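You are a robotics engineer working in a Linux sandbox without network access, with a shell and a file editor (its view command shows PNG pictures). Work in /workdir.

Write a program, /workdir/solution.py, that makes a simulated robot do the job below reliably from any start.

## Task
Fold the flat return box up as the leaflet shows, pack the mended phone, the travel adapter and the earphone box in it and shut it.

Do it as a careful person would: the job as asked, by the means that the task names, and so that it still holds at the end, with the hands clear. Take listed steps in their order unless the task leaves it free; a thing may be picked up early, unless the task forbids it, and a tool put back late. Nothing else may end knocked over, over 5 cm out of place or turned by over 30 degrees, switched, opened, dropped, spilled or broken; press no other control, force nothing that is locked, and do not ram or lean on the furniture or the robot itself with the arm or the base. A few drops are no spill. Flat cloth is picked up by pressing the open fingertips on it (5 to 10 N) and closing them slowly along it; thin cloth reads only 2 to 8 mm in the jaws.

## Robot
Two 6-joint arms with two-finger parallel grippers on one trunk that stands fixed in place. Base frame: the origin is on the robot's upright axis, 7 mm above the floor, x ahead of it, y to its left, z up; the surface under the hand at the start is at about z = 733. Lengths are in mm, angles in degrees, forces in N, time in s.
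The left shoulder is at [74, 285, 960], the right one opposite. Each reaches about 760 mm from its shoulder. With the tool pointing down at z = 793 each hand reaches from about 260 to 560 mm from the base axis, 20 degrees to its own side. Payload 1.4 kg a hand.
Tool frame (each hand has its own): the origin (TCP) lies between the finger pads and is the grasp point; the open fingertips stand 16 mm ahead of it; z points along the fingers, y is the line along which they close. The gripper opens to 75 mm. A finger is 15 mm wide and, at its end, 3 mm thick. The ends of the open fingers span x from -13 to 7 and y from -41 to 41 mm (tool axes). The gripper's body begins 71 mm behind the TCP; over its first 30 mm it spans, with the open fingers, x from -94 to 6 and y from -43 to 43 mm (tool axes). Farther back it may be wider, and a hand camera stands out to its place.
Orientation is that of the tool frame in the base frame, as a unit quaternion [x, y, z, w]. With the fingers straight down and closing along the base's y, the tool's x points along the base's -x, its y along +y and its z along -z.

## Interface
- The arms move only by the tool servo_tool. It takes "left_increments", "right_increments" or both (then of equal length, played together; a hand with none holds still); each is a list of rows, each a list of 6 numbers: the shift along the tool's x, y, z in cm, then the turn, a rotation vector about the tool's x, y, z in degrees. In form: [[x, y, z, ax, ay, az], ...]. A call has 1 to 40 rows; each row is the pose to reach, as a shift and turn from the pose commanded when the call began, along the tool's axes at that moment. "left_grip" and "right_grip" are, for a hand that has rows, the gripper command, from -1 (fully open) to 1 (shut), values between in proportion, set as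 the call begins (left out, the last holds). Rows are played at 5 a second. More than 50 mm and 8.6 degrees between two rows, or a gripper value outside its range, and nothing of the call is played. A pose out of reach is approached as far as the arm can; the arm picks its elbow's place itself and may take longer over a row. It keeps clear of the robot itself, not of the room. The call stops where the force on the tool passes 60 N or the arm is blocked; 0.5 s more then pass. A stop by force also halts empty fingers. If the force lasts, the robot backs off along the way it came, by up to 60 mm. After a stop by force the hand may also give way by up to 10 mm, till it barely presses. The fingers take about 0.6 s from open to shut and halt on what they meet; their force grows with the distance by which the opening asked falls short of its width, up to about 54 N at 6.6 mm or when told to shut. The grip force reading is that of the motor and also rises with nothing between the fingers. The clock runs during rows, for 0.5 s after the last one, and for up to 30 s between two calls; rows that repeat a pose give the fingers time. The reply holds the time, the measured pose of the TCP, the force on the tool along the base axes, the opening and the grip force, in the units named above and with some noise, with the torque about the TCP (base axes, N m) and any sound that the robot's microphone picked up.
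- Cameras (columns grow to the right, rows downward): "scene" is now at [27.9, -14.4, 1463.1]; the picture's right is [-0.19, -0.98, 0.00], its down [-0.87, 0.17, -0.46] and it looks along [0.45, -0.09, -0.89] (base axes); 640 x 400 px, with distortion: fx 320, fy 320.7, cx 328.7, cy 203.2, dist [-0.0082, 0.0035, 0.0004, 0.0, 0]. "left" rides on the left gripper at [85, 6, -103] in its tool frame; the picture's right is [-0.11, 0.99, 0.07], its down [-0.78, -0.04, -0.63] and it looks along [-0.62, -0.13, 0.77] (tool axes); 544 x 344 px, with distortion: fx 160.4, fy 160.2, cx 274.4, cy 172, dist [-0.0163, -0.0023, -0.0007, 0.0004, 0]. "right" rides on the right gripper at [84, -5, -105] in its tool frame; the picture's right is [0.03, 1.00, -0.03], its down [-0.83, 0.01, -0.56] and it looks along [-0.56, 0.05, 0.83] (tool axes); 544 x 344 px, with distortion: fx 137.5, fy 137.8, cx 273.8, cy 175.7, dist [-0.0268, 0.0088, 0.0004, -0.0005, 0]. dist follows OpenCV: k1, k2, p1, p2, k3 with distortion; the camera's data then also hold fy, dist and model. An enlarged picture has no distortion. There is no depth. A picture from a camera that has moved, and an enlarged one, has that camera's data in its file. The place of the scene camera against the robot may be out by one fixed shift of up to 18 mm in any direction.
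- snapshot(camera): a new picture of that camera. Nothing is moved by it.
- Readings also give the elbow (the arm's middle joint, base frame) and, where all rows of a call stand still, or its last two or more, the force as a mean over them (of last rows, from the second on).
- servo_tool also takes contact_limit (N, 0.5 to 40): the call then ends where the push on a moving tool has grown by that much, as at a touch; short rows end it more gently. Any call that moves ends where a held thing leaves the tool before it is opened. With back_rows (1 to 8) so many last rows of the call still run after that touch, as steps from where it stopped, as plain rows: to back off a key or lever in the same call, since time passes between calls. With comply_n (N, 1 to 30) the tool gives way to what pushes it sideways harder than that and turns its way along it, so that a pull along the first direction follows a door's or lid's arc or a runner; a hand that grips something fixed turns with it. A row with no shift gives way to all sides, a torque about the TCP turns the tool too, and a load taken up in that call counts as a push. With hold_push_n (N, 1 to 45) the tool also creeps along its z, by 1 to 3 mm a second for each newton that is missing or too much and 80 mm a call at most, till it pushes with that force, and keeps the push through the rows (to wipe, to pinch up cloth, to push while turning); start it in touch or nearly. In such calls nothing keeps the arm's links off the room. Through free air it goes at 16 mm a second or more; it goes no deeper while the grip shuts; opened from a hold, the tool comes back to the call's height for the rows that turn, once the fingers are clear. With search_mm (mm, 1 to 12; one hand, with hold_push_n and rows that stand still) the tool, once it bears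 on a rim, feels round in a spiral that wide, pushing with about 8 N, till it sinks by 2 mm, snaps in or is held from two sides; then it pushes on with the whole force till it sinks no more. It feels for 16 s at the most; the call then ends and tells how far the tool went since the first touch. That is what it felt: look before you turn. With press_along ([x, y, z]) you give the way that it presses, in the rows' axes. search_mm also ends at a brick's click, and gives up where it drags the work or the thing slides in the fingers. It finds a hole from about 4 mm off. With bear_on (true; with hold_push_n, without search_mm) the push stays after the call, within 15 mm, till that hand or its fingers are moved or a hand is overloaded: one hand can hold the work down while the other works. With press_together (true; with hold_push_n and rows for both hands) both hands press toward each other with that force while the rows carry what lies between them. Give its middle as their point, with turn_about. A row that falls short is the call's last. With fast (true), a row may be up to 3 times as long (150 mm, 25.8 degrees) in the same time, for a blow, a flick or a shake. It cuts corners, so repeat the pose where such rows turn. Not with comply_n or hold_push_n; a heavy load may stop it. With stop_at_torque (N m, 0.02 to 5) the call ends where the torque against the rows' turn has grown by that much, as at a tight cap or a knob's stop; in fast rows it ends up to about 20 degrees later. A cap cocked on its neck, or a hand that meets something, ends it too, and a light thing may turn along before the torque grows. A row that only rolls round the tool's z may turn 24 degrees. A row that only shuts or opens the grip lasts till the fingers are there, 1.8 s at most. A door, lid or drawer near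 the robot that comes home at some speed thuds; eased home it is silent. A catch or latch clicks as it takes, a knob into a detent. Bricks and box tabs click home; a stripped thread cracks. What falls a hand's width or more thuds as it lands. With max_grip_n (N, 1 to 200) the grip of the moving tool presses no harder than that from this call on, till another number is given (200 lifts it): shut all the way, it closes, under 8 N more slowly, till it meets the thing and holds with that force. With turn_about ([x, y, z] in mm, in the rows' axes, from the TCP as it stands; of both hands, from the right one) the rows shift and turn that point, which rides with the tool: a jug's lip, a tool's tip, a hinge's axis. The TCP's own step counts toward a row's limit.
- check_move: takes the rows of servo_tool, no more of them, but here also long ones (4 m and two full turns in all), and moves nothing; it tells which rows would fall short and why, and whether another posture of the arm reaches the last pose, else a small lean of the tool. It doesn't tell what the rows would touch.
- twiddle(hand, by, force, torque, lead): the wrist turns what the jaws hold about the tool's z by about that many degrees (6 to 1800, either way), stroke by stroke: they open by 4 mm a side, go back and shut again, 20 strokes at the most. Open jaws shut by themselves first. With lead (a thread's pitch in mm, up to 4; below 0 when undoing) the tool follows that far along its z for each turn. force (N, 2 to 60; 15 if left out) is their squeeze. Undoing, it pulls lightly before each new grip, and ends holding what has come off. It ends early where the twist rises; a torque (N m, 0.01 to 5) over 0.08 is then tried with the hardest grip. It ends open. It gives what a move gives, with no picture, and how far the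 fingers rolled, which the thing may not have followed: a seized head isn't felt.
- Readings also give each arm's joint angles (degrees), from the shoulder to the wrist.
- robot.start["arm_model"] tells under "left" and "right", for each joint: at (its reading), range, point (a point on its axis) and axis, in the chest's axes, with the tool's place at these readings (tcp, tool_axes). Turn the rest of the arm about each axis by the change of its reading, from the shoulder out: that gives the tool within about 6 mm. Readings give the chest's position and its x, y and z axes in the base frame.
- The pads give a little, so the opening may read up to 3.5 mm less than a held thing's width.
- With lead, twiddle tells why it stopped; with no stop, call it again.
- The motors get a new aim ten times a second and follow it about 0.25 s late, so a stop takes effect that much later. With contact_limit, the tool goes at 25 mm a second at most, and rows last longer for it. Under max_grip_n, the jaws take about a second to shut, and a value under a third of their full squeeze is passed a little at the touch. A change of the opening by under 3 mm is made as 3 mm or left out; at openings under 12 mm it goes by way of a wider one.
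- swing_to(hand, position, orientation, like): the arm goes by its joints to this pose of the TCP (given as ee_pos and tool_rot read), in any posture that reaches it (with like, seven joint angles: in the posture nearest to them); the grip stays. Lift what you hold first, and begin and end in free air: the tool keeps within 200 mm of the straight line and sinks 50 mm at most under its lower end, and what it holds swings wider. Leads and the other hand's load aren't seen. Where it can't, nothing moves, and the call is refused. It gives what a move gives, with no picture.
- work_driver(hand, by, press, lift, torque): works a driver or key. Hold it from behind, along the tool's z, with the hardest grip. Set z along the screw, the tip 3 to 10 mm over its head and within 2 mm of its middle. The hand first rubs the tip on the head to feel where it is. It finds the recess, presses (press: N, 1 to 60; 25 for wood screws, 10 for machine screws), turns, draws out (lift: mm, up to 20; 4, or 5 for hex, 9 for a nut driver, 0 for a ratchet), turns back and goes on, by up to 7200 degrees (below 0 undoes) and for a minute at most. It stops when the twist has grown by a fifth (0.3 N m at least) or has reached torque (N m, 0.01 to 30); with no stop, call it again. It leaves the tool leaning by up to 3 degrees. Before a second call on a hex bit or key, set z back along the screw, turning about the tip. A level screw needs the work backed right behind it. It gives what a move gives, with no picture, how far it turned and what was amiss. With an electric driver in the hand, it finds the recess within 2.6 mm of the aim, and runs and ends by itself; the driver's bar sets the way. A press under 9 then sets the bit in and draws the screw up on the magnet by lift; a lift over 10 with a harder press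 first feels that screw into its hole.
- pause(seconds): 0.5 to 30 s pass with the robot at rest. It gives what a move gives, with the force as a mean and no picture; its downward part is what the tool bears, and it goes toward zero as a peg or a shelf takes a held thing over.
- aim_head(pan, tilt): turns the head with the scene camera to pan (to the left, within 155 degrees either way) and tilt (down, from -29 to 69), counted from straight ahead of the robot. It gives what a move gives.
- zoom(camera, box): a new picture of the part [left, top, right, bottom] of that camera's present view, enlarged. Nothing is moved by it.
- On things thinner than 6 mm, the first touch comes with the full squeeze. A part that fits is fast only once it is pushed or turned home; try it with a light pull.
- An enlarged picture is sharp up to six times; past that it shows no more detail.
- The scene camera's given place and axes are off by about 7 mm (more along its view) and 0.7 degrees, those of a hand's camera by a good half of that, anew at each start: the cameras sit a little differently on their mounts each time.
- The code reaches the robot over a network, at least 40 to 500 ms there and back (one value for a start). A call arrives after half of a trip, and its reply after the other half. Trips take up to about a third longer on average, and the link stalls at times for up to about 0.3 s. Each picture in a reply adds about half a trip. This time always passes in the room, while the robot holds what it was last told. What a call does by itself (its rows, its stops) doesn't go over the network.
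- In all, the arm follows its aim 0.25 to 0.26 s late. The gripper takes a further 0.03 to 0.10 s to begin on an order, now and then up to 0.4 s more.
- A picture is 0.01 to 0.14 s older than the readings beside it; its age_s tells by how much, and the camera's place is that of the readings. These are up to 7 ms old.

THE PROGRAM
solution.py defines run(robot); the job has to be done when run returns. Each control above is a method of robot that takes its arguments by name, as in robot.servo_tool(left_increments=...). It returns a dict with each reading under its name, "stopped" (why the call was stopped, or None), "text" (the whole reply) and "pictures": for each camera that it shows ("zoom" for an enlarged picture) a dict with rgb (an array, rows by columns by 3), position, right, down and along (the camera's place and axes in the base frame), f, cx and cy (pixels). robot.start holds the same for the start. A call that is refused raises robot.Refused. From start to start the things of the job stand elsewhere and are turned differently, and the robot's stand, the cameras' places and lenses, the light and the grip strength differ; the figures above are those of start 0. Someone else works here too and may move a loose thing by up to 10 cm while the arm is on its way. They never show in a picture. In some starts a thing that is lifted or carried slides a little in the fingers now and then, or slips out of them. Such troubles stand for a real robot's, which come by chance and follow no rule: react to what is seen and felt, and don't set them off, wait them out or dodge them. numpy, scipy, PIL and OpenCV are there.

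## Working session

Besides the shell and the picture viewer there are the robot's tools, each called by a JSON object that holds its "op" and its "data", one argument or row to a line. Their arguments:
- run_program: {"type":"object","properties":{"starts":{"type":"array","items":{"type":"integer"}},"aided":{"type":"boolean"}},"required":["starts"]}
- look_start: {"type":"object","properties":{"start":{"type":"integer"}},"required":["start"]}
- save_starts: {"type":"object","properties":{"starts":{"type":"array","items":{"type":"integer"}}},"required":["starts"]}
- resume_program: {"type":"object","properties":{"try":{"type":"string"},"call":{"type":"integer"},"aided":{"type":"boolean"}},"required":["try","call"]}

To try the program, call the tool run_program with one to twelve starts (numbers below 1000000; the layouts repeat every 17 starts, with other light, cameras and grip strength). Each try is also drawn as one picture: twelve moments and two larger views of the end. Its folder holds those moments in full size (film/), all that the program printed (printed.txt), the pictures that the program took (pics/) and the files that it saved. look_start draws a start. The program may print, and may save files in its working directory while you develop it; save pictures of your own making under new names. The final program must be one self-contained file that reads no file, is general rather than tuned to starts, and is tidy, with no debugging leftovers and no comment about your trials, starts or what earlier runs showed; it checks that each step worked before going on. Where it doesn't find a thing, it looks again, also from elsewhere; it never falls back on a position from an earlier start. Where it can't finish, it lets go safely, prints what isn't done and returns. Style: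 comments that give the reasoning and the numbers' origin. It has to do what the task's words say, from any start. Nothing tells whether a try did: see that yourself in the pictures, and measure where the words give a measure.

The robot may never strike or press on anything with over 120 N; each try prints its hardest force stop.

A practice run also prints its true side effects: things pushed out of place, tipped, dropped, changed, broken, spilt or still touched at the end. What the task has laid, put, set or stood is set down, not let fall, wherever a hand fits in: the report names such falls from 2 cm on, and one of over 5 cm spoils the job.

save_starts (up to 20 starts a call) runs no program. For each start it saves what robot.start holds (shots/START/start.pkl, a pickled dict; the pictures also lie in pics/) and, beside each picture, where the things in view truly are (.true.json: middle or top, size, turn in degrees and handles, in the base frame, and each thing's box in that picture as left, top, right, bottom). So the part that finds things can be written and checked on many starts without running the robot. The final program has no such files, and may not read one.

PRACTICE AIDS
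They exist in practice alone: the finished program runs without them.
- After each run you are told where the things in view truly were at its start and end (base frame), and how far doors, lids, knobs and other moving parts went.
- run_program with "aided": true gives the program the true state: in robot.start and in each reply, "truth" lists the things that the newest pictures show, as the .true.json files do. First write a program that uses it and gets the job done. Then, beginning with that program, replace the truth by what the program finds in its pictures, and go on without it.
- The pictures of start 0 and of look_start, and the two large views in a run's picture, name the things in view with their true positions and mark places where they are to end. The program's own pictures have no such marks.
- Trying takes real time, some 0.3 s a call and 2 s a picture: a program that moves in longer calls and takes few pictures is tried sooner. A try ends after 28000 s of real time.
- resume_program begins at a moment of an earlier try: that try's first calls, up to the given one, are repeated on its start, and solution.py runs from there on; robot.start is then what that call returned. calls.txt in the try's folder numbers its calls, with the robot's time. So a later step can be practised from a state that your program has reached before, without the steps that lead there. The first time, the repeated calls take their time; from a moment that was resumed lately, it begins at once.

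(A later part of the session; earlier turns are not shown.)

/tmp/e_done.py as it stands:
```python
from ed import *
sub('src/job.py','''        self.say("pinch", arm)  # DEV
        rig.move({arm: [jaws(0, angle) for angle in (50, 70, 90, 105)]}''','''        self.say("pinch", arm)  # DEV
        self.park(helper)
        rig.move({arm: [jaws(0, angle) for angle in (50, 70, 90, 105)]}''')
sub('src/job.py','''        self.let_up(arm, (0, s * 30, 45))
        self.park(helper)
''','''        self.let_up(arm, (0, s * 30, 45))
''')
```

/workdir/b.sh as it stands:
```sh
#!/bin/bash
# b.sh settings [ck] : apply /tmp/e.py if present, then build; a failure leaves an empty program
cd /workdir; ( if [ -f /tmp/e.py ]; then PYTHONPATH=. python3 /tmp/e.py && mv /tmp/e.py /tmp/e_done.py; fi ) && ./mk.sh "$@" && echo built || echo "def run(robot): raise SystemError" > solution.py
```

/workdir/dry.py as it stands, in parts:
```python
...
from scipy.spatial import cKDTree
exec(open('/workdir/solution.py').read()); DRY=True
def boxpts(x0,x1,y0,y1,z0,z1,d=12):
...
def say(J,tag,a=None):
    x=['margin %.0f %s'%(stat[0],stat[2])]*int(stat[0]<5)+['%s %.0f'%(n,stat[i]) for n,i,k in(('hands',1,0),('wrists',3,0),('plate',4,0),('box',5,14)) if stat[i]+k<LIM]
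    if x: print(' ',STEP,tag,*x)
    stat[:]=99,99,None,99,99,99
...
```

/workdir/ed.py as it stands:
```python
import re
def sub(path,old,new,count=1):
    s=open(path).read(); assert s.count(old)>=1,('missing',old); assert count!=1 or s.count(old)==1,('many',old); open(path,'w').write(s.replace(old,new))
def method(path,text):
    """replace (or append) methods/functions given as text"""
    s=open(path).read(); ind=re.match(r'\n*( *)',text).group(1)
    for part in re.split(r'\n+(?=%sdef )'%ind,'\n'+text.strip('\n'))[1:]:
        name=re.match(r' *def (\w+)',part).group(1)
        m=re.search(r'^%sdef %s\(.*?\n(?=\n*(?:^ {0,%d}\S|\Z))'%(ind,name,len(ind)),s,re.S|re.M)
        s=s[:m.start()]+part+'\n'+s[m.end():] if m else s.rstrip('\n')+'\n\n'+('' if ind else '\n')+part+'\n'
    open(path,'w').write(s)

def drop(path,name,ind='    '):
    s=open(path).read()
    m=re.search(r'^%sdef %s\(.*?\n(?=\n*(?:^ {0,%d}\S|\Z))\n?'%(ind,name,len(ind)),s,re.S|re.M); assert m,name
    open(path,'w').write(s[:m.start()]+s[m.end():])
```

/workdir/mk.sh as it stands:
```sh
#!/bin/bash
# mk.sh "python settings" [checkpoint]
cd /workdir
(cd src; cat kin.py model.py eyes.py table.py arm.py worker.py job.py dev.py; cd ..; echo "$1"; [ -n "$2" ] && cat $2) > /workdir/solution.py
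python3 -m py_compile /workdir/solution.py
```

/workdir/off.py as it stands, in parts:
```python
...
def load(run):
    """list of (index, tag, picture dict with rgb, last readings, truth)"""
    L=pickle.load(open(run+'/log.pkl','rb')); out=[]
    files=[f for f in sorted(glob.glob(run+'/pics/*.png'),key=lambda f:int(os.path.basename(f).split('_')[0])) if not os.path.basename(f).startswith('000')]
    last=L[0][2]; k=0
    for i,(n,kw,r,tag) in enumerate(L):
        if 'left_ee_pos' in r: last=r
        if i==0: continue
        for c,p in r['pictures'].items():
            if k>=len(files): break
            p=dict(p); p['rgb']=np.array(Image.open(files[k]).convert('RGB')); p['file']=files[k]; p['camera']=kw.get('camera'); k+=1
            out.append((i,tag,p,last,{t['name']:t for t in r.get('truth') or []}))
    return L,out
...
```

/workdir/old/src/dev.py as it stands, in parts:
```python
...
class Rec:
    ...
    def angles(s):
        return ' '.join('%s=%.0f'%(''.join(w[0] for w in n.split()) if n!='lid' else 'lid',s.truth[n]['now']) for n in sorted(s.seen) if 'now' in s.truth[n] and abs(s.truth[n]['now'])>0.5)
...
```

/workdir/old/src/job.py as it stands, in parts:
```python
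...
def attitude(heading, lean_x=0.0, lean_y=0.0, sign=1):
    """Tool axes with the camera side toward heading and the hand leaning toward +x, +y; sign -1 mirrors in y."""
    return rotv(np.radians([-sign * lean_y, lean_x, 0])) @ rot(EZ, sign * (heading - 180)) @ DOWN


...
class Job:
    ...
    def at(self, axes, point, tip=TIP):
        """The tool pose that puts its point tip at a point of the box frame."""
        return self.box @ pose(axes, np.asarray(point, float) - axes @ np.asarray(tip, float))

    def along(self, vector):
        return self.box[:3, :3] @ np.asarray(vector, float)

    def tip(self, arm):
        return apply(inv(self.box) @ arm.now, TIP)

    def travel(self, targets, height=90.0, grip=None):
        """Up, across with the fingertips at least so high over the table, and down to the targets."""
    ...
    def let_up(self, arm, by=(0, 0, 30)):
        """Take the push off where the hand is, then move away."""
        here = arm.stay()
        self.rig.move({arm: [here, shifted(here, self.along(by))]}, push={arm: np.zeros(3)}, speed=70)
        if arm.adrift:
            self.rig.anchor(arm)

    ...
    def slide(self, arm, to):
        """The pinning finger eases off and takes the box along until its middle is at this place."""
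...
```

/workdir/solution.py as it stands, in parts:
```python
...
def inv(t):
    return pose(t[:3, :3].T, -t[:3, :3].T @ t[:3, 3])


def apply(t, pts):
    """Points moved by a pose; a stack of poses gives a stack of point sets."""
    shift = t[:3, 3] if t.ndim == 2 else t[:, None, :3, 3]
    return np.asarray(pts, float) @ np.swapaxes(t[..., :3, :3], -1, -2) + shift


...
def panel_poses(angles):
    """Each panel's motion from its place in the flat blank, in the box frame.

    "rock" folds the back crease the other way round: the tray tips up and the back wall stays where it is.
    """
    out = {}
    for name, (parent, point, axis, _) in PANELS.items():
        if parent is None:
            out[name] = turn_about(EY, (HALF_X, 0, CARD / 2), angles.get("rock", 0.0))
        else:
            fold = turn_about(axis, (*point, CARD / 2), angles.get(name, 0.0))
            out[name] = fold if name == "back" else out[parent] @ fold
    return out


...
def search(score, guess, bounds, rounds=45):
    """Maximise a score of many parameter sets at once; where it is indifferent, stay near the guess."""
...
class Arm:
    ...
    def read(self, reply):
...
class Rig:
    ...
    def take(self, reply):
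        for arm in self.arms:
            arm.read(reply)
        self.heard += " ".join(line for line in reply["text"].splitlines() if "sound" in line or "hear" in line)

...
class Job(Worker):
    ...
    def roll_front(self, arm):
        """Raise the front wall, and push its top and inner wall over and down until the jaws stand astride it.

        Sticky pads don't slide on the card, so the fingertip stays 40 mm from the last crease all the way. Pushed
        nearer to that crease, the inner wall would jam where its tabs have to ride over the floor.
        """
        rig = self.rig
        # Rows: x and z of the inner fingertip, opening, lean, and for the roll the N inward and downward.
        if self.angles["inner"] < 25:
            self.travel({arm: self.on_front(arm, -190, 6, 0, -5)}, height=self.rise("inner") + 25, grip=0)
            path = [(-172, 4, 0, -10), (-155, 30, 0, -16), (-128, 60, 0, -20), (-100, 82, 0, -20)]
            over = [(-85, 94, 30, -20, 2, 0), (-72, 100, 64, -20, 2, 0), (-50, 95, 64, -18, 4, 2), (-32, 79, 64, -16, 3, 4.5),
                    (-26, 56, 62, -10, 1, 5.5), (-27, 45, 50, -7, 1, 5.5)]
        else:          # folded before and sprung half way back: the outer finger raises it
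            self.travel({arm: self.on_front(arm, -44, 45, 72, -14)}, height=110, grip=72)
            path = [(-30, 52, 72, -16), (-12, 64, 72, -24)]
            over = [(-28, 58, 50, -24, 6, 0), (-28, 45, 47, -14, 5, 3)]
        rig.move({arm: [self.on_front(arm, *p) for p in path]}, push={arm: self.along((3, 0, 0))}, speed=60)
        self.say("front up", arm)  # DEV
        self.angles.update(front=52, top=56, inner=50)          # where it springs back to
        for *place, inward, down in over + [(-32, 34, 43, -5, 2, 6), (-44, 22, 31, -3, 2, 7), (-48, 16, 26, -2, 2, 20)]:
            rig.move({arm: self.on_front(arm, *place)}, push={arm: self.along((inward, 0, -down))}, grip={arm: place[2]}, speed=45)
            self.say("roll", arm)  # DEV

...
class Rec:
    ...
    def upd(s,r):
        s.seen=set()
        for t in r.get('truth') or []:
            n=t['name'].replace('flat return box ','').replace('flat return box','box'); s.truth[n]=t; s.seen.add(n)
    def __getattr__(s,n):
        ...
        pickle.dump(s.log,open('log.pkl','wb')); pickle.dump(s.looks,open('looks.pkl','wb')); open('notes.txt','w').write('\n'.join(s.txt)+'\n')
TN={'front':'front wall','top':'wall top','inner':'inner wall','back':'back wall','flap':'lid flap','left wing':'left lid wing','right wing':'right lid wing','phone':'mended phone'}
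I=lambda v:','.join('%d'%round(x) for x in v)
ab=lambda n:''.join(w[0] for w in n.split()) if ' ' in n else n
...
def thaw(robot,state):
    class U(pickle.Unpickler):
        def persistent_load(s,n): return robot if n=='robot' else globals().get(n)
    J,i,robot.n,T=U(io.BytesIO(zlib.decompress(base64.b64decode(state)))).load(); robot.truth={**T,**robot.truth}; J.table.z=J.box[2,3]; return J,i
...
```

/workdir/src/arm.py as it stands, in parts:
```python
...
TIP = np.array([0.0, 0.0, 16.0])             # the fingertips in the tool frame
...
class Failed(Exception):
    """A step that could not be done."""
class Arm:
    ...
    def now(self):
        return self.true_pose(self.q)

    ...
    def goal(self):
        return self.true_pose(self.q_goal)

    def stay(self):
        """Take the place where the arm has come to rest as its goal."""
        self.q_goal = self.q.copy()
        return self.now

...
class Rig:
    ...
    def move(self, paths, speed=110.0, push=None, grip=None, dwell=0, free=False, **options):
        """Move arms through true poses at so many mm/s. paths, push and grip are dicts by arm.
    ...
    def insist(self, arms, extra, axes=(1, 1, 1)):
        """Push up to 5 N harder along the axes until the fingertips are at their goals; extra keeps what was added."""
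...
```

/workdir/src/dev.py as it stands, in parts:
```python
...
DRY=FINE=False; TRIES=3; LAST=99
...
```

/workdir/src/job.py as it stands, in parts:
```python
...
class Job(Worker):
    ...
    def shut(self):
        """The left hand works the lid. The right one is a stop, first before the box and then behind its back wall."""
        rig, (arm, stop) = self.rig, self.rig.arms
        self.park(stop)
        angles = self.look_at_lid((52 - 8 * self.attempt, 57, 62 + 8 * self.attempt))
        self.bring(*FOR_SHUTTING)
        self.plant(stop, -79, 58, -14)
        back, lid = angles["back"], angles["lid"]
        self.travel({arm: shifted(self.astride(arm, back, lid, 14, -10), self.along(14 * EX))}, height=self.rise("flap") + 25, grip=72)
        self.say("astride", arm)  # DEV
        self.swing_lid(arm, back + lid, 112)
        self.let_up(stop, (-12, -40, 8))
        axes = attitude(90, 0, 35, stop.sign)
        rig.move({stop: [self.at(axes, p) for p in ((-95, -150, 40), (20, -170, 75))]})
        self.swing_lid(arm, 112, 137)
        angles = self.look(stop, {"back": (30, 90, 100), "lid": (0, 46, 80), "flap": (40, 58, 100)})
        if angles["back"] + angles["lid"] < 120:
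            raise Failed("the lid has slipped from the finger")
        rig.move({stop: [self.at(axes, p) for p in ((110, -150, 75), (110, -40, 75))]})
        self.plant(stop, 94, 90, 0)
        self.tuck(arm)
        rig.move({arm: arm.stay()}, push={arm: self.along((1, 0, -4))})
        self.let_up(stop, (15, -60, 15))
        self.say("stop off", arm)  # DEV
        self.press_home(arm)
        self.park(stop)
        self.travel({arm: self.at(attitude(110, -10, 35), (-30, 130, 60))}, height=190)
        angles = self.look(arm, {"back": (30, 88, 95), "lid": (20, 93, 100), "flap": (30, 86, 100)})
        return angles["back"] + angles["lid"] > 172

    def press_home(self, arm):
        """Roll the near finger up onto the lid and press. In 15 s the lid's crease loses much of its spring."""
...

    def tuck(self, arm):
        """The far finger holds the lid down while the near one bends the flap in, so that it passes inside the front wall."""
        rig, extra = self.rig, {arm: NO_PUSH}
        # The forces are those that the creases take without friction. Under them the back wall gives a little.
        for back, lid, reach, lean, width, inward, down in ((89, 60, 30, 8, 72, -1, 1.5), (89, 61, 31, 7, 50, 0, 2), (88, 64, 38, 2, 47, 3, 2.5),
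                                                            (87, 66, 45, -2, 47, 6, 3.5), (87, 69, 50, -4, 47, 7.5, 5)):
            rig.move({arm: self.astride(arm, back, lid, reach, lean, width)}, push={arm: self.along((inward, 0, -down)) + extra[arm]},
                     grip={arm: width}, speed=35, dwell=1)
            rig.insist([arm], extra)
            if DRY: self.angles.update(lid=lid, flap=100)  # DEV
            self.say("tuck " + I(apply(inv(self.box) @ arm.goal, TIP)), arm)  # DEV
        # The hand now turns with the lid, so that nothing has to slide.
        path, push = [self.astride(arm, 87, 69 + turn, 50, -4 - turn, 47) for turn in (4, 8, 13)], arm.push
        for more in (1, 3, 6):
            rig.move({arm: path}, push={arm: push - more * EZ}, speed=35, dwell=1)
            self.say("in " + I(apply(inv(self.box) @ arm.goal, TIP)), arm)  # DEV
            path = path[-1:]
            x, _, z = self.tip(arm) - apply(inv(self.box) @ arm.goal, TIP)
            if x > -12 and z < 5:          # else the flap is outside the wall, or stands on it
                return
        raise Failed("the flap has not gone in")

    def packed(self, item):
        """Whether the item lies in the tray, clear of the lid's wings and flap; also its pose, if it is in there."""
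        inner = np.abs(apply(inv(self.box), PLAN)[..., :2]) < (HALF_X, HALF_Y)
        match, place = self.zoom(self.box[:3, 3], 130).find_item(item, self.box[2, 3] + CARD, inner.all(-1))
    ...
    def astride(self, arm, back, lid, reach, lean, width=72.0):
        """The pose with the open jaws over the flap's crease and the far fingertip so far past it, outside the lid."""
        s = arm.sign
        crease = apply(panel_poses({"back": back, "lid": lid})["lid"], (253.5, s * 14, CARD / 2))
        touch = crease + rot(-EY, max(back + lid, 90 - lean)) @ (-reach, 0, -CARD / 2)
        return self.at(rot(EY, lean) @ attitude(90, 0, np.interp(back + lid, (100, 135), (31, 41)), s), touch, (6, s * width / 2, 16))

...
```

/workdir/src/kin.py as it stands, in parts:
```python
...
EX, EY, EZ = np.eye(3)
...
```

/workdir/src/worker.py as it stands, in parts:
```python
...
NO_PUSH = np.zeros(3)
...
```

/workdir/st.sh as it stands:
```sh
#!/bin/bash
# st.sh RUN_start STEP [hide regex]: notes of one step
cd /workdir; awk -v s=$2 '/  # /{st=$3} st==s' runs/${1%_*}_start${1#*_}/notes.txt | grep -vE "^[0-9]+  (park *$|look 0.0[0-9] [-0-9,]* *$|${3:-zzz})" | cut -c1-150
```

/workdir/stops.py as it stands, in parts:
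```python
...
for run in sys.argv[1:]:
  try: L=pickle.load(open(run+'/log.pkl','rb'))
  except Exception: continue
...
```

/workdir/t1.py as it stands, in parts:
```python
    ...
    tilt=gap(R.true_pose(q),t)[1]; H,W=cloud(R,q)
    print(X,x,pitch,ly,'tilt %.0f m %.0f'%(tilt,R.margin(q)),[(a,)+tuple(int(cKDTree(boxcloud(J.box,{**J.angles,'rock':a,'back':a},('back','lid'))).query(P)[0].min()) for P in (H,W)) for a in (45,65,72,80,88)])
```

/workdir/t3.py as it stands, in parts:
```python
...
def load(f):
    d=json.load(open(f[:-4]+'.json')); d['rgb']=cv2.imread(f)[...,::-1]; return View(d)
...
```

```bash
cd /workdir && cat > side.py <<'E'
"""side.py run first last [ck]: fingertips and fresh truth per call"""
import sys,glob,pickle,re
src=''.join(open('src/'+n+'.py').read() for n in 'kin model eyes table arm worker job dev'.split()); exec(src)
run,a,b=sys.argv[1],int(sys.argv[2]),int(sys.argv[3])
cks=sorted(glob.glob(run+'/ck_*'))
txt=open(cks[-1]).read() if cks else re.search(r'\nSTATE=.*',open(run+'/solution.py').read()).group(0)
exec(txt)
class R: truth={}; n=0; note=print
J,_=thaw(R,STATE)
for name,k,r,n in pickle.load(open(run+'/log.pkl','rb')):
    if not a<=n<=b or 'left_ee_pos' not in r: continue
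    J.rig.take(r); T={t['name'].replace('flat return box ','').replace('flat return box','box'):t for t in r.get('truth') or []}
    arm=J.rig.left; t=inv(J.box)@arm.now
    f=[apply(t,(6,s*arm.width/2,16))[[0,2]] for s in(-1,1)]; f.sort(key=lambda p:p[0])
    o=['%s=%.0f@%s'%(ab(m),T[m]['now'],I(apply(inv(J.box)@J.W,T[m]['centre'])[[0,2]])) for m in('back wall','lid','lid flap','inner wall') if m in T]
    print(n,'near',I(f[0]),'far',I(f[1]),'F',I((J.box[:3,:3].T@arm.force)[[0,2]]),*o,'tilt %.0f'%T['box']['tilt'] if 'box' in T else '')
E
python3 side.py runs/094_start35 395 416; echo; python3 side.py runs/094_start39 428 438;  echo; python3 side.py runs/094_start21 421 428
```

```text
395 near -80,117 far -8,116 F 3,0 bw=90@72,26 lid=50@20,92 lf=58@-51,128 iw=88@-64,26 tilt 0
396 near -88,112 far -17,102 F -1,1 bw=90@72,26 lid=59@14,84 lf=58@-61,108 iw=88@-64,26 tilt 0
397 near -88,113 far -16,103 F -1,-1 bw=90@72,26 lid=59@14,84 lf=58@-61,108 iw=88@-64,26 tilt 0
398 near -86,117 far -14,107 F 0,0 bw=90@72,26 lid=57@16,86 lf=58@-58,114 iw=88@-64,26 tilt 0
399 near -61,111 far -11,106 F -1,2 bw=90@72,26 lid=56@16,86 lf=63@-58,112 iw=88@-64,26 tilt 0
400 near -62,111 far -12,106 F -1,1 bw=90@72,26 lid=56@16,86 lf=63@-58,112 iw=88@-64,26 tilt 0
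401 near -62,109 far -12,103 F -1,2 bw=90@72,26 lid=58@15,86 lf=63@-59,110 iw=88@-64,26 tilt 0
402 near -59,94 far -11,92 F 0,1 bw=90@72,26 lid=64@11,78 lf=77@-61,90 iw=88@-64,26 tilt 0
403 near -58,95 far -10,93 F -1,1 bw=90@72,26 lid=64@11,78 lf=79@-60,92 iw=88@-64,26 tilt 0
404 near -57,96 far -9,94 F -2,1 bw=90@72,26 lid=63@12,80 lf=81@-59,92 iw=88@-64,26 tilt 0
405 near -46,92 far 1,94 F -4,2 bw=90@72,26 lid=63@12,80 lf=114@-48,88 iw=88@-64,26 tilt 0
406 near -43,92 far 4,95 F -3,1 bw=90@72,26 lid=60@14,84 lf=120@-44,96 iw=88@-64,26 tilt 0
407 near -31,95 far 16,100 F 0,2 bw=90@72,26 lid=49@21,94 lf=129@-30,116 iw=88@-64,26 tilt 0
408 near -24,90 far 23,97 F -1,2 bw=90@72,26 lid=47@22,96 lf=135@-26,120 iw=88@-64,26 tilt 0
409 near -27,85 far 19,93 F 1,1 bw=90@71,26 lid=50@20,92 lf=136@-29,116 iw=88@-65,26 tilt 0
410 near -27,85 far 19,92 F 1,3 bw=90@71,26 lid=50@20,92 lf=136@-29,116 iw=88@-65,26 tilt 0
411 near -36,59 far 8,76 F 1,5 bw=90@71,26 lid=66@10,76 lf=136@-43,84 iw=88@-65,26 tilt 0
412 near -36,57 far 8,74 F 2,4 bw=90@71,26 lid=67@9,76 lf=136@-44,84 iw=88@-65,26 tilt 0
413 near -35,58 far 9,76 F 0,2 bw=90@71,26 lid=67@9,76 lf=137@-44,82 iw=88@-65,26 tilt 0
414 near -35,58 far 9,76 F 0,2 bw=90@71,26 lid=68@10,76 lf=137@-43,82 iw=88@-65,26 tilt 0
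415 near -19,92 far 29,92 F -2,12 bw=81@77,26 lid=60@34,94 lf=137@-13,120 iw=88@-62,36 tilt 5
416 near 30,105 far 51,108 F -1,5 bw=75@80,22 lid=58@57,102 lf=162@28,140 iw=88@-59,54 tilt 12

428 near -57,99 far -9,98 F -1,2 bw=85@64,26 lid=64@9,84 lf=93@-58,100 iw=87@-75,26 tilt 0
429 near -54,86 far -6,88 F -2,2 bw=84@65,26 lid=70@7,80 lf=103@-57,88 iw=87@-74,26 tilt 0
430 near -53,87 far -5,89 F -3,1 bw=84@65,26 lid=70@7,80 lf=104@-56,88 iw=87@-74,26 tilt 0
431 near -53,87 far -5,89 F -2,1 bw=84@65,26 lid=69@8,80 lf=104@-56,88 iw=87@-74,26 tilt 0
432 near -50,82 far -2,85 F -4,3 bw=85@65,26 lid=71@7,78 lf=115@-53,84 iw=87@-73,26 tilt 0
433 near -55,48 far -9,62 F -3,1 bw=87@67,26 lid=85@3,60 lf=113@-58,50 iw=87@-70,26 tilt 0
434 near -57,46 far -11,60 F 0,3 bw=87@67,26 lid=85@3,60 lf=111@-58,50 iw=87@-70,26 tilt 0
435 near -57,46 far -11,59 F -1,2 bw=87@67,26 lid=85@3,60 lf=111@-58,50 iw=87@-70,26 tilt 0
436 near -49,74 far 0,69 F -2,6 bw=86@80,26 lid=79@17,68 lf=97@-50,64 iw=87@-58,26 tilt 0
437 near -41,69 far -5,67 F -6,18 bw=86@86,26 lid=83@25,66 lf=105@-39,62 iw=87@-51,34 tilt 3
438 near -41,54 far -6,53 F -6,23 bw=87@90,26 lid=93@31,62 lf=104@-33,54 iw=87@-44,52 tilt 11

421 near -57,98 far -10,97 F 0,3 bw=84@67,26 lid=67@12,84 lf=78@-59,102 iw=87@-72,26 tilt 0
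422 near -55,87 far -7,88 F -2,2 bw=85@68,26 lid=71@10,78 lf=89@-59,88 iw=87@-71,26 tilt 0
423 near -54,86 far -7,87 F -2,1 bw=85@68,26 lid=71@9,78 lf=92@-59,86 iw=87@-71,26 tilt 0
424 near -54,86 far -7,87 F -2,1 bw=85@68,26 lid=71@10,78 lf=94@-58,86 iw=87@-71,26 tilt 0
425 near -47,81 far 0,85 F -4,2 bw=85@68,26 lid=70@10,78 lf=116@-50,86 iw=87@-70,26 tilt 0
426 near -40,62 far 4,78 F -5,4 bw=85@68,26 lid=74@8,74 lf=131@-47,78 iw=87@-70,26 tilt 0
427 near -40,61 far 4,77 F -4,4 bw=85@68,26 lid=75@8,74 lf=131@-47,78 iw=87@-70,26 tilt 0
428 near -41,60 far 4,77 F -3,5 bw=85@68,26 lid=75@7,74 lf=131@-48,76 iw=87@-70,26 tilt 0
```

```bash
cd /workdir && cat > /tmp/e.py <<'E'
from ed import *
method('src/job.py','''    def tuck(self, arm):
        """The far finger holds the lid down while the near one bends the flap in, so that it passes inside the front wall."""
        rig, extra = self.rig, {arm: NO_PUSH}
        # The forces are those that the creases take without friction. Under them the back wall gives a little.
        for back, lid, reach, lean, width, inward, down in ((89, 60, 30, 8, 72, -1, 1.5), (89, 61, 31, 7, 50, 0, 2), (88, 64, 38, 2, 47, 3, 2.5),
                                                            (87, 66, 45, -2, 47, 6, 3.5), (87, 69, 50, -4, 47, 7.5, 5)):
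            rig.move({arm: self.astride(arm, back, lid, reach, lean, width)}, push={arm: self.along((inward, 0, -down)) + extra[arm]},
                     grip={arm: width}, speed=35, dwell=1)
            rig.insist([arm], extra)
            if DRY: self.angles.update(lid=lid, flap=100)  # DEV
            self.say("tuck " + I(apply(inv(self.box) @ arm.goal, TIP)), arm)  # DEV
        # The hand now turns with the lid, so that nothing has to slide.
        path = [self.astride(arm, 87, 69 + turn, 50, -4 - min(turn, 11), 47) for turn in (4, 8, 13, 18)]
        for down in (7, 10, 13, 16):
            rig.move({arm: path}, push={arm: self.along((5, 0, -down))}, speed=35, dwell=1)
            self.say("in " + I(apply(inv(self.box) @ arm.goal, TIP)), arm)  # DEV
            if DRY: self.angles.update(lid=87, flap=105)  # DEV
            path = path[-1:]
            x, _, z = self.tip(arm) - apply(inv(self.box) @ arm.goal, TIP)
            if x < -12:          # the flap is outside the wall
                break
            if z < 4:
                return
        raise Failed("the flap has not gone in")
''')
method('src/job.py','''    def press_home(self, arm, presser):
        """The other hand presses the lid down, so that the finger can be drawn out from between flap and wall."""
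        rig = self.rig
        above, on = (self.at(attitude(90, 0, 38, presser.sign), (-30, presser.sign * 58, z)) for z in (85, 53))
        self.let_up(presser, (15, 60 * presser.sign, 15))
        self.travel({presser: above}, height=85)
        rig.move({presser: on}, speed=35)
        rig.move({presser: on, arm: arm.stay()}, push={presser: -24 * EZ, arm: NO_PUSH}, dwell=1)
        if DRY: self.angles.update(back=89, lid=91, flap=90)  # DEV
        self.say("press", presser)  # DEV
        self.let_up(arm, (-12, 10 * arm.sign, 45))
        self.say("out", arm)  # DEV
        rig.take(self.robot.pause(seconds=15))          # the lid's crease loses some of its spring
        self.say("pressed", presser)  # DEV
        self.let_up(presser, (0, 0, 110))
        self.say("free", presser)  # DEV
''')
sub('src/job.py','''        rig.move({arm: arm.stay()}, push={arm: self.along((1, 0, -4))})
        self.let_up(stop, (15, -60, 15))
        self.say("stop off", arm)  # DEV
        self.press_home(arm)
''','''        rig.move({arm: arm.stay()}, push={arm: self.along((1, 0, -6))})
        self.press_home(arm, stop)
''')
sub('src/job.py','(-30, 130, 60))}, height=190)','(-30, 130, 60))})')
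E
./b.sh "TRIES=1" runs/094_start35/ck_16_378.txt && LIM=35 OFF=0,0 timeout 550 python3 dry.py "[16]" 4 2>&1 | tail -20
```

```text
built
layout 4
  16 stop plate 20 box 8
  16 astride plate 20 box 8
  16 swing plate 20 box 8
  16 swing plate 22 box 8
  16 stop hands 33 wrists 32 box 1
  16 tuck -50,10,114 wrists 27 box 1
  16 tuck -39,10,110 wrists 26 box 1
  16 tuck -33,10,101 wrists 29 box 1
  16 tuck -27,10,95 wrists 27 box 2
  16 tuck -24,10,88 hands 31 wrists 29 box 2
  16 in -32,10,59 hands 24 box 2
  16 press hands 5 box 3
  16 out hands 11
  16 free hands 12
```

{"op": "resume_program", "data": {
  "try": "runs/094_start35",
  "call": 378,
  "aided": true
}}

```text
start 35: the program ran to its end; ended at 1171 s after 42 calls; force stops 0; side effects: none; picture: runs/095_start35/film.png
truly, at the start (base frame, mm): flat return box middle [310.0, -123.0, 737.0], turned -98.0 degrees; mended phone middle [352.0, 131.0, 744.0], turned 75.0 degrees; flat return box inside top [312.0, -123.0, 738.0], turned -98.0 degrees; travel adapter middle [547.0, -345.0, 746.0], turned -109.0 degrees; earphone box middle [257.0, -358.0, 746.0], turned -44.0 degrees; flat return box left front ear middle [230.0, 6.0, 737.0], turned to -0.0 degrees (shut 90.0, open 0.0); flat return box left side middle [327.0, -8.0, 737.0], turned to 0.0 degrees (shut 90.0, open 0.0); flat return box front wall middle [215.0, -109.0, 737.0], turned to -0.0 degrees (shut 90.0, open 0.0); flat return box right side middle [293.0, -238.0, 737.0], turned to 0.0 degrees (shut 90.0, open 0.0); flat return box wall top middle [187.0, -105.0, 737.0], turned to -0.0 degrees (shut 90.0, open 0.0); flat return box left back ear middle [421.0, -22.0, 737.0], turned to 0.0 degrees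 (shut 90.0, open 0.0); flat return box inner wall middle [160.0, -102.0, 737.0], turned to -0.0 degrees (shut 90.0, open 0.0); flat return box right front ear middle [197.0, -224.0, 737.0], turned to -0.0 degrees (shut 90.0, open 0.0); flat return box right back ear middle [388.0, -252.0, 737.0], turned to 0.0 degrees (shut 90.0, open 0.0); flat return box back wall middle [405.0, -137.0, 737.0], turned to -0.0 degrees (shut 90.0, open 0.0); flat return box right lid wing middle [483.0, -255.0, 737.0], turned to 0.0 degrees (shut 90.0, open 0.0)
truly, at the end (base frame, mm): flat return box middle [403.0, -41.0, 737.0], turned -87.0 degrees; earphone box middle [382.0, -80.0, 749.0], turned 95.0 degrees; green charging lead middle [382.0, 336.0, 737.0]; blue charging lead middle [385.0, 324.0, 739.0]; wide green plug middle [443.0, 429.0, 740.0], turned -65.0 degrees; wide blue plug middle [470.0, 318.0, 740.0], turned -158.0 degrees; narrow blue plug middle [464.0, 222.0, 739.0], turned -136.0 degrees; narrow green plug middle [508.0, 314.0, 739.0], turned -57.0 degrees; flat return box right lid wing middle [410.0, -128.0, 778.0], turned to 88.1 degrees (shut 90.0, open 0.0); flat return box right side middle [407.0, -132.0, 761.0], turned to 90.3 degrees (shut 90.0, open 0.0); flat return box wall top middle [334.0, -44.0, 786.0], turned to 91.6 degrees (shut 90.0, open 0.0); flat return box lid flap middle [343.0, -44.0, 786.0], turned to 91.9 degrees (shut 90.0, open 0.0); charger switch middle [594.0, 448.0, 798.0], slid to 0.0 (shut 0.0, open 14.0); flat return box front wall middle [331.0, -44.0, 761.0], turned to 89.4 degrees (shut 90.0, open 0.0); flat return box inner wall middle [338.0, -44.0, 761.0], turned to 87.6 degrees (shut 90.0, open 0.0); flat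 return box left lid wing middle [401.0, 47.0, 778.0], turned to 88.8 degrees (shut 90.0, open 0.0)
truly, parts that move: flat return box left front ear turns from 90 (shut) to 0 (open) degrees: -0 at the start, -75.2 to 149.2 on the way, 89.6 at the end; flat return box left side turns from 90 (shut) to 0 (open) degrees: 0 at the start, 0 to 160 on the way, 89.9 at the end; flat return box front wall turns from 90 (shut) to 0 (open) degrees: -0 at the start, -0 to 90.6 on the way, 89.4 at the end; flat return box right side turns from 90 (shut) to 0 (open) degrees: 0 at the start, 0 to 159.9 on the way, 90.3 at the end; flat return box wall top turns from 90 (shut) to 0 (open) degrees: -0 at the start, -0 to 98.3 on the way, 91.6 at the end; flat return box left back ear turns from 90 (shut) to 0 (open) degrees: 0 at the start, -75.2 to 152.7 on the way, 89.4 at the end; flat return box inner wall turns from 90 (shut) to 0 (open) degrees: -0 at the start, -0 to 109.1 on the way, 87.6 at the end; flat return box right front ear turns from 90 (shut) to 0 (open) degrees: -0 at the start, -75 to 149.6 on the way, 89.6 at the end
```

```bash
cd /workdir && ./st.sh 095_35 16
```

```text
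378  # 16 shut 421,-68,0
381  look 0.08 0,0,0 rock 0/0 back 41/42 lid 2/0 flap 52/58
384  stop r -82,-6,2 F -1,0,11 
385  astride l 186,8,111 F -1,0,0 w72 
386  swing l -6,11,139 F 3,-2,1 w72 lid=22 
389  swing l -44,14,120 F 4,-2,1 w72 lid=50 
391 LOOK! 0.01 0,0,0 back 92/42 lid 48/50 flap 66/58
395  stop r 91,-6,0 F 1,-1,14 back=90 
397  tuck -50,10,114 l -51,10,115 F -1,1,1 w72 lid=57 
398  tuck -39,10,110 l -39,12,109 F -2,1,1 w50 
399  tuck -33,10,101 l -31,12,100 F -1,-1,2 w48 lid=61 flap=90 
402  tuck -27,10,95 l -24,12,93 F -3,1,2 w48 lid=64 flap=115 
403  tuck -24,10,88 l -26,11,85 F -5,0,3 w48 lid=67 
404  in -32,10,59 l -33,13,57 F -6,0,7 w48 lid=82 flap=113 
409  press r -40,-61,48 F 0,1,25 back=88 lid=92 flap=108 lw=91 
410  out l -47,17,72 F 8,-11,-15 w47 back=78 rock=10 BOX -12,16,2 phone@39,10,26 y92 t10 ta@-22,35,32 y-91 t10 eb@-20,-39,19 y90 t10 
411  pressed r -48,-54,52 F -1,1,28 BOX -13,19,2 phone@38,9,28 y92 t11 ta@-22,34,35 y-91 t11 eb@-20,-39,20 y90 t11 
412  free r -51,-51,163 F 0,0,-1 back=87 lid=85 flap=92 lw=89 rock=0 BOX -14,29,2 phone@33,8,12 y94 t0 ta@-32,34,14 y-85 t0 eb@-23,-38,14 y92 t0 
413  park BOX -14,29,2 
416 LOOK! 0.38 -1,-9,0 back 87/87 lid 86/85 flap 100/92
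417 LOOK! 0.01 -1,1,0 back 88/87 lid 86/85 flap 69/92
417 DONE
420  end 
```

```bash
cd /workdir && cat > /tmp/e.py <<'E'
from ed import *
method('src/job.py','''    def tuck(self, arm):
        """The far finger holds the lid down while the jaws bend the flap in, so that it passes inside the front wall.

        That takes 98 degrees. Far more would spoil the flap's spring, which is what keeps the lid shut. The fingertips stay
        50 and 23 mm from the crease, so nothing has to slide; the forces are those that the creases then take.
        """
        rig, extra = self.rig, {arm: NO_PUSH}
        for lid, reach, lean, width, inward, down in ((61, 42, 8, 72, 0, 1.5), (68, 50, 7, 72, 0, 2), (69, 50, 0, 57, 2.5, 2.5), (69, 50, -3, 47, 5, 4)):
            rig.move({arm: self.astride(arm, 88, lid, reach, lean, width)}, push={arm: self.along((inward, 0, -down)) + extra[arm]},
                     grip={arm: width}, speed=35, dwell=1)
            rig.insist([arm], extra)
            if DRY: self.angles.update(lid=lid, flap=100)  # DEV
            self.say("tuck " + I(apply(inv(self.box) @ arm.goal, TIP)), arm)  # DEV
        # The hand turns with the lid, in small steps, since the near finger must not get caught inside the wall.
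        turn, push = 2.0, arm.push
        for _ in range(18):
            rig.move({arm: self.astride(arm, 88, 69 + turn, 50, -3 - turn, 47)}, push={arm: push}, speed=35)
            x, _, z = apply(inv(self.box) @ arm.now, (6, -arm.sign * 23.5, 16))
            self.say("in %d " % turn + I((x, z)), arm)  # DEV
            if z < 59:
                break
            if arm.now[2, 3] - arm.goal[2, 3] > 2.5:
                push = push + self.along((0.6 * (x < -60), 0, -1))
            else:
                turn += 2
        if z >= 59 or x < -70:
            raise Failed("the flap has not gone in")
''')
method('src/job.py','''    def press_home(self, arm, stop):
        """The near finger lets go of the flap and leaves over the front wall, while the far one presses the lid down."""
        rig = self.rig
        for lid, lean, width, down in ((80, -9, 57, 3), (84, 0, 72, 5), (90, 3, 72, 10)):
            rig.move({arm: self.astride(arm, 88, lid, 50, lean, width)}, push={arm: -down * EZ}, grip={arm: width}, speed=30, dwell=1)
            if DRY: self.angles.update(lid=lid, flap=90)  # DEV
            self.say("home", arm)  # DEV
        self.let_up(stop, (15, 60 * stop.sign, 15))
        rig.move({arm: self.astride(arm, 89, 92, 50, 6)}, push={arm: self.along((-2, 0, -20))}, dwell=1)
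        self.say("press", arm)  # DEV
        rig.take(self.robot.pause(seconds=15))          # the lid's crease loses some of its spring
        self.say("pressed", arm)  # DEV
        self.let_up(arm, (0, 0, 110))
        self.say("free", arm)  # DEV
''')
sub('src/job.py','''        rig.move({arm: arm.stay()}, push={arm: self.along((1, 0, -6))})
''','')
E
./b.sh "TRIES=1" runs/094_start35/ck_16_378.txt && LIM=28 OFF=0,0 timeout 550 python3 dry.py "[16]" 4 2>&1 | tail -20
```

```text
built
layout 4
  16 stop plate 20 box 8
  16 astride plate 20 box 8
  16 swing plate 20 box 8
  16 swing plate 22 box 8
  16 stop box 1
  16 tuck -39,10,108 wrists 22 box 1
  16 tuck -37,10,94 hands 23 wrists 27 box 1
  16 tuck -31,10,88 hands 25 wrists 27 box 2
  16 tuck -26,10,87 box 2
  16 in 2 -50,78 box 2
  16 in 4 -51,73 hands 27 box 2
  16 in 6 -52,69 hands 25 box 2
  16 in 8 -52,65 hands 23 box 2
  16 in 10 -53,60 hands 22 box 2
  16 in 12 -53,56 hands 20 box 2
  16 home box 2
  16 home box 3
  16 home hands 26 box 4
  16 press hands 26 box 3
```

{"op": "resume_program", "data": {
  "try": "runs/094_start35",
  "call": 378,
  "aided": true
}}

```text
start 35: the program ran to its end; ended at 1176 s after 51 calls; force stops 0; side effects: none; picture: runs/096_start35/film.png
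truly, at the start (base frame, mm): flat return box middle [310.0, -123.0, 737.0], turned -98.0 degrees; mended phone middle [352.0, 131.0, 744.0], turned 75.0 degrees; flat return box inside top [312.0, -123.0, 738.0], turned -98.0 degrees; travel adapter middle [547.0, -345.0, 746.0], turned -109.0 degrees; earphone box middle [257.0, -358.0, 746.0], turned -44.0 degrees; flat return box left front ear middle [230.0, 6.0, 737.0], turned to -0.0 degrees (shut 90.0, open 0.0); flat return box left side middle [327.0, -8.0, 737.0], turned to 0.0 degrees (shut 90.0, open 0.0); flat return box front wall middle [215.0, -109.0, 737.0], turned to -0.0 degrees (shut 90.0, open 0.0); flat return box right side middle [293.0, -238.0, 737.0], turned to 0.0 degrees (shut 90.0, open 0.0); flat return box wall top middle [187.0, -105.0, 737.0], turned to -0.0 degrees (shut 90.0, open 0.0); flat return box left back ear middle [421.0, -22.0, 737.0], turned to 0.0 degrees (shut 90.0, open 0.0); flat return box inner wall middle [160.0, -102.0, 737.0], turned to -0.0 degrees (shut 90.0, open 0.0); flat return box right front ear middle [197.0, -224.0, 737.0], turned to -0.0 degrees (shut 90.0, open 0.0); flat return box right back ear middle [388.0, -252.0, 737.0], turned to 0.0 degrees (shut 90.0, open 0.0); flat return box back wall middle [405.0, -137.0, 737.0], turned to -0.0 degrees (shut 90.0, open 0.0); flat return box right lid wing middle [483.0, -255.0, 737.0], turned to 0.0 degrees (shut 90.0, open 0.0)
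truly, at the end (base frame, mm): flat return box middle [418.0, -70.0, 737.0], turned -90.0 degrees; earphone box middle [397.0, -107.0, 749.0], turned 90.0 degrees; green charging lead middle [382.0, 336.0, 737.0]; blue charging lead middle [385.0, 324.0, 739.0]; wide green plug middle [443.0, 429.0, 740.0], turned -65.0 degrees; wide blue plug middle [470.0, 318.0, 740.0], turned -158.0 degrees; flat return box right lid wing middle [420.0, -157.0, 783.0], turned to 88.2 degrees (shut 90.0, open 0.0); flat return box right side middle [418.0, -161.0, 761.0], turned to 90.3 degrees (shut 90.0, open 0.0); narrow blue plug middle [464.0, 222.0, 739.0], turned -136.0 degrees; narrow green plug middle [508.0, 314.0, 739.0], turned -57.0 degrees; flat return box lid flap middle [342.0, -70.0, 816.0], turned to 9.5 degrees (shut 90.0, open 0.0); flat return box wall top middle [349.0, -70.0, 786.0], turned to 91.4 degrees (shut 90.0, open 0.0); flat return box front wall middle [346.0, -70.0, 761.0], turned to 89.4 degrees (shut 90.0, open 0.0); charger switch middle [594.0, 448.0, 798.0], slid to 0.0 (shut 0.0, open 14.0); flat return box lid middle [427.0, -70.0, 800.0], turned to 81.1 degrees (shut 90.0, open 0.0); flat return box left lid wing middle [420.0, 16.0, 783.0], turned to 92.5 degrees (shut 90.0, open 0.0)
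truly, parts that move: flat return box left front ear turns from 90 (shut) to 0 (open) degrees: -0 at the start, -0 to 89.6 on the way, 89.6 at the end; flat return box left side turns from 90 (shut) to 0 (open) degrees: 0 at the start, 0 to 89.9 on the way, 89.9 at the end; flat return box front wall turns from 90 (shut) to 0 (open) degrees: -0 at the start, -0 to 89.8 on the way, 89.4 at the end; flat return box right side turns from 90 (shut) to 0 (open) degrees: 0 at the start, 0 to 90.4 on the way, 90.3 at the end; flat return box wall top turns from 90 (shut) to 0 (open) degrees: -0 at the start, -0 to 91.5 on the way, 91.4 at the end; flat return box left back ear turns from 90 (shut) to 0 (open) degrees: 0 at the start, 0 to 90.1 on the way, 89.4 at the end; flat return box inner wall turns from 90 (shut) to 0 (open) degrees: -0 at the start, -0 to 87.8 on the way, 87.7 at the end; flat return box right front ear turns from 90 (shut) to 0 (open) degrees: -0 at the start, -0 to -0 on the way, -0 at the end
```

```bash
cd /workdir && sed -i 's/| cut -c1-150/| sed -E "s\/(phone|ta|eb)@[-0-9,]+ y[-0-9]+ t0 \/\/${IT:-g}" | cut -c1-150/' st.sh && ./st.sh 096_35 16 | tail -n +8; ./b.sh "TRIES=1" runs/094_start21/ck_16_397.txt
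```

```text
395  stop r 92,-7,0 F 2,-1,15 
398  tuck -39,10,108 l -38,11,114 F -3,3,7 w73 flap=56 
401  tuck -37,10,94 l -40,11,108 F -7,7,18 w75 lid=54 flap=50 
404  tuck -31,10,88 l -26,-1,92 F -3,0,0 w57 lid=74 flap=58 
407  tuck -26,10,87 l -30,9,83 F -6,0,1 w48 lid=78 
408  in 2 -55,68 l -32,18,74 F -5,-1,3 w48 lid=83 
409  in 4 -56,64 l -33,21,70 F -5,-1,2 w48 flap=46 
410  in 6 -56,63 l -33,19,69 F -6,0,3 w48 lid=85 flap=42 
411  in 8 -56,61 l -34,15,68 F -6,-1,3 w48 flap=38 
412  in 10 -57,60 l -34,12,69 F -6,-2,4 w48 flap=36 
413  in 12 -57,60 l -35,7,69 F -6,-1,5 w48 
414  in 12 -57,59 l -35,7,69 F -6,-1,6 w48 flap=33 
415  in 12 -57,59 l -35,7,68 F -7,0,7 w48 
416  home l -35,11,67 F -2,1,2 w57 
417  home l -43,17,61 F -1,0,4 w72 flap=47 
418  home l -43,17,59 F -2,2,12 w72 flap=31 
420  press l -45,20,53 F -1,2,23 w71 back=87 lid=92 flap=-9 
421  pressed l -45,20,52 F -2,1,22 w71 
422  free l -47,21,159 F 0,0,-2 w72 lid=81 flap=10 
426 LOOK! 0.01 -1,1,0 back 87/86 lid 80/81 flap 100/10
426 AGAIN shut it did not hold
426 GAVE UP 16 shutting the lid
429  end 
built
```

{"op": "resume_program", "data": {
  "try": "runs/094_start21",
  "call": 397,
  "aided": true
}}

```text
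start 21: the program ran to its end; ended at 1029 s after 44 calls; force stops 0; side effects: none; picture: runs/097_start21/film.png
truly, at the start (base frame, mm): flat return box middle [418.0, -38.0, 739.0], turned -88.0 degrees; mended phone middle [517.0, 209.0, 746.0], turned -16.0 degrees; flat return box inside top [419.0, -38.0, 741.0], turned -88.0 degrees; travel adapter middle [469.0, -274.0, 749.0], turned 77.0 degrees; earphone box middle [380.0, -263.0, 748.0], turned -22.0 degrees; flat return box left front ear middle [316.0, 74.0, 739.0], turned to -0.0 degrees (shut 90.0, open 0.0); flat return box inner wall middle [266.0, -43.0, 739.0], turned to -0.0 degrees (shut 90.0, open 0.0); flat return box wall top middle [294.0, -42.0, 739.0], turned to -0.0 degrees (shut 90.0, open 0.0); flat return box front wall middle [322.0, -41.0, 739.0], turned to -0.0 degrees (shut 90.0, open 0.0); flat return box left side middle [414.0, 78.0, 739.0], turned to 0.0 degrees (shut 90.0, open 0.0); flat return box right front ear middle [324.0, -157.0, 739.0], turned to -0.0 degrees (shut 90.0, open 0.0); flat return box right side middle [422.0, -154.0, 739.0], turned to 0.0 degrees (shut 90.0, open 0.0); flat return box left back ear middle [509.0, 81.0, 739.0], turned to 0.0 degrees (shut 90.0, open 0.0); blue charging lead middle [332.0, 285.0, 740.0]; narrow blue plug middle [436.0, 229.0, 742.0], turned -77.0 degrees; flat return box back wall middle [514.0, -35.0, 739.0], turned to -0.0 degrees (shut 90.0, open 0.0)
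truly, at the end (base frame, mm): flat return box middle [429.0, 3.0, 739.0], turned -90.0 degrees; blue charging lead middle [332.0, 285.0, 740.0]; green charging lead middle [353.0, 463.0, 740.0]; narrow green plug middle [426.0, 401.0, 742.0], turned -122.0 degrees; wide blue plug middle [431.0, 330.0, 742.0], turned -89.0 degrees; wide green plug middle [474.0, 462.0, 742.0], turned -86.0 degrees; narrow blue plug middle [436.0, 229.0, 742.0], turned -77.0 degrees; flat return box right side middle [429.0, -88.0, 764.0], turned to 90.9 degrees (shut 90.0, open 0.0); flat return box right lid wing middle [434.0, -84.0, 766.0], turned to 92.4 degrees (shut 90.0, open 0.0); flat return box left side middle [429.0, 94.0, 764.0], turned to 90.2 degrees (shut 90.0, open 0.0); flat return box left lid wing middle [434.0, 90.0, 766.0], turned to 87.9 degrees (shut 90.0, open 0.0); charger switch middle [601.0, 519.0, 801.0], slid to 0.0 (shut 0.0, open 14.0); flat return box wall top middle [360.0, 3.0, 788.0], turned to 91.7 degrees (shut 90.0, open 0.0); flat return box front wall middle [357.0, 3.0, 764.0], turned to 89.4 degrees (shut 90.0, open 0.0); flat return box inner wall middle [364.0, 3.0, 764.0], turned to 87.5 degrees (shut 90.0, open 0.0); flat return box lid flap middle [369.0, 3.0, 762.0], turned to 84.4 degrees (shut 90.0, open 0.0)
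truly, parts that move: flat return box left front ear turns from 90 (shut) to 0 (open) degrees: -0 at the start, -76.8 to 145.5 on the way, 89.6 at the end; flat return box inner wall turns from 90 (shut) to 0 (open) degrees: -0 at the start, -0 to 109.7 on the way, 87.5 at the end; flat return box wall top turns from 90 (shut) to 0 (open) degrees: -0 at the start, -0 to 98.3 on the way, 91.7 at the end; flat return box front wall turns from 90 (shut) to 0 (open) degrees: -0 at the start, -0 to 90.6 on the way, 89.4 at the end; flat return box left side turns from 90 (shut) to 0 (open) degrees: 0 at the start, 0 to 160.5 on the way, 90.2 at the end; flat return box right front ear turns from 90 (shut) to 0 (open) degrees: -0 at the start, -77.3 to 151.8 on the way, 89.6 at the end; flat return box right side turns from 90 (shut) to 0 (open) degrees: 0 at the start, 0 to 160.6 on the way, 90.9 at the end; flat return box left back ear turns from 90 (shut) to 0 (open) degrees: 0 at the start, -76.8 to 149.7 on the way, 89.5 at the end
```

```bash
cd /workdir && ./st.sh 097_21 16 | tail -n +8
```

```text
414  stop r 94,-6,3 F 0,-1,15 back=90 lbe=90 
416  tuck -39,10,108 l -39,10,106 F 0,1,2 w72 lid=57 
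419  tuck -37,10,94 l -36,9,88 F -1,0,1 w72 lid=67 
421  tuck -31,10,88 l -28,8,90 F -1,0,2 w57 back=87 lid=70 flap=78 
422  tuck -26,10,87 l -28,9,85 F -3,-1,2 w48 flap=97 
423  in 2 -53,75 l -30,9,80 F -2,0,2 w48 lid=75 
424  in 4 -54,71 l -31,9,77 F -3,-1,1 w48 
425  in 6 -55,66 l -32,10,73 F -4,-1,2 w48 lid=79 
426  in 8 -56,62 l -33,10,70 F -4,0,1 w48 
427  in 10 -56,58 l -34,10,66 F -4,1,2 w48 lid=83 
428  home l -35,12,64 F 0,0,2 w57 flap=93 
429  home l -38,13,63 F -1,1,3 w72 lid=85 
430  home l -40,14,53 F -1,1,8 w72 lid=92 flap=88 lw=88 ta@-20,57,20 y86 t28 
432  press l -41,15,52 F -2,3,21 w72 
433  pressed l -41,15,50 F -2,2,19 w72 lid=95 flap=84 
434  free l -42,14,158 F 0,0,-1 w72 
438 LOOK! 0.01 0,-1,0 back 89/88 lid 94/95 flap 65/84
438 DONE
441  end 
```

```bash
cd /workdir && cat > /tmp/q.py <<'E'
import sys; sys.argv=['','runs/096_start35','0','0']; exec(open('side.py').read())
for name,k,r,n in pickle.load(open(run+'/log.pkl','rb')):
    if 395<=n<=405:
        J.rig.take(r); a=J.rig.left; R_=a.now[:3,:3]; F=R_.T@a.force; M=R_.T@np.array(r['left_moment'])*1000
        print(n,I(J.tip(a)),'Ftool',I(F),'M',I(M),'closest',I(np.cross(F,M)/(F@F)),'w',a.width,'gf',r['left_grip_force'],'right F',I(r['right_force']))
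E
python3 /tmp/q.py; python3 side.py runs/096_start35 395 408
```

```text
395 -44,13,121 Ftool -1,1,1 M -54,50,44 closest 9,7,3 w 72.2 gf 0.3 right F 2,0,15
396 -34,11,115 Ftool -1,-3,-5 M -266,43,198 closest -10,42,-22 w 72.6 gf 2.8 right F 2,-1,15
397 -36,10,115 Ftool -2,-3,-6 M -366,11,250 closest -17,54,-27 w 73.0 gf 5.1 right F 1,-1,14
398 -37,10,114 Ftool -2,-4,-7 M -437,21,321 closest -14,55,-23 w 73.4 gf 7.5 right F 1,0,14
399 -40,10,110 Ftool -6,-8,-15 M -1230,58,357 closest -6,63,-31 w 74.9 gf 17.0 right F 1,-1,14
400 -40,10,108 Ftool -8,-9,-16 M -1273,13,444 closest -10,60,-29 w 75.0 gf 17.1 right F 3,0,14
401 -39,10,108 Ftool -6,-9,-17 M -1176,76,495 closest -7,56,-26 w 75.0 gf 17.3 right F 2,-1,13
402 -35,21,67 Ftool -3,1,1 M 62,-28,-85 closest -6,-20,2 w 57.1 gf 0.8 right F 2,-1,14
403 -28,10,79 Ftool 0,-1,0 M 134,1,-74 closest 51,9,91 w 57.3 gf 1.2 right F 1,-1,14
404 -25,-2,92 Ftool 0,-3,0 M 68,31,-103 closest 36,-7,22 w 57.3 gf 1.8 right F 1,-1,15
405 -26,-8,97 Ftool -2,-5,-1 M 185,-6,-125 closest 23,-13,34 w 47.7 gf 3.2 right F 3,0,13
395 near -80,118 far -8,117 F 2,0 bw=90@72,26 lid=50@20,92 lf=58@-50,128 iw=88@-64,26 tilt 0
396 near -71,116 far 2,107 F -3,5 bw=90@72,26 lid=50@20,92 lf=58@-50,128 iw=88@-64,26 tilt 0
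397 near -73,115 far -1,106 F -3,6 bw=90@72,26 lid=51@20,92 lf=57@-51,126 iw=88@-64,26 tilt 0
398 near -74,115 far -1,105 F -3,7 bw=90@72,26 lid=51@19,92 lf=56@-52,126 iw=88@-64,26 tilt 0
399 near -78,111 far -3,101 F -6,16 bw=90@72,26 lid=54@18,88 lf=50@-56,122 iw=88@-64,26 tilt 0
400 near -77,109 far -3,100 F -7,18 bw=90@72,26 lid=54@17,88 lf=50@-56,122 iw=88@-64,26 tilt 0
401 near -77,109 far -3,100 F -7,18 bw=90@72,26 lid=54@17,88 lf=50@-56,122 iw=88@-64,26 tilt 0
402 near -64,64 far -7,63 F 1,1 bw=90@72,26 lid=82@6,60 lf=58@-73,52 iw=88@-64,26 tilt 0
403 near -57,75 far 0,76 F -1,0 bw=90@72,26 lid=80@6,62 lf=58@-73,58 iw=88@-64,26 tilt 0
404 near -54,87 far 4,89 F -3,0 bw=90@72,26 lid=74@8,68 lf=58@-71,72 iw=88@-64,26 tilt 0
405 near -50,91 far -2,94 F -5,1 bw=90@72,26 lid=72@9,70 lf=58@-70,78 iw=88@-64,26 tilt 0
406 near -53,79 far -6,81 F -5,2 bw=90@72,26 lid=78@7,64 lf=58@-72,64 iw=88@-64,26 tilt 0
407 near -53,78 far -5,81 F -6,1 bw=90@72,26 lid=78@7,64 lf=58@-72,64 iw=88@-64,26 tilt 0
408 near -55,68 far -7,71 F -5,3 bw=90@72,26 lid=83@6,58 lf=56@-73,52 iw=88@-64,26 tilt 0
```

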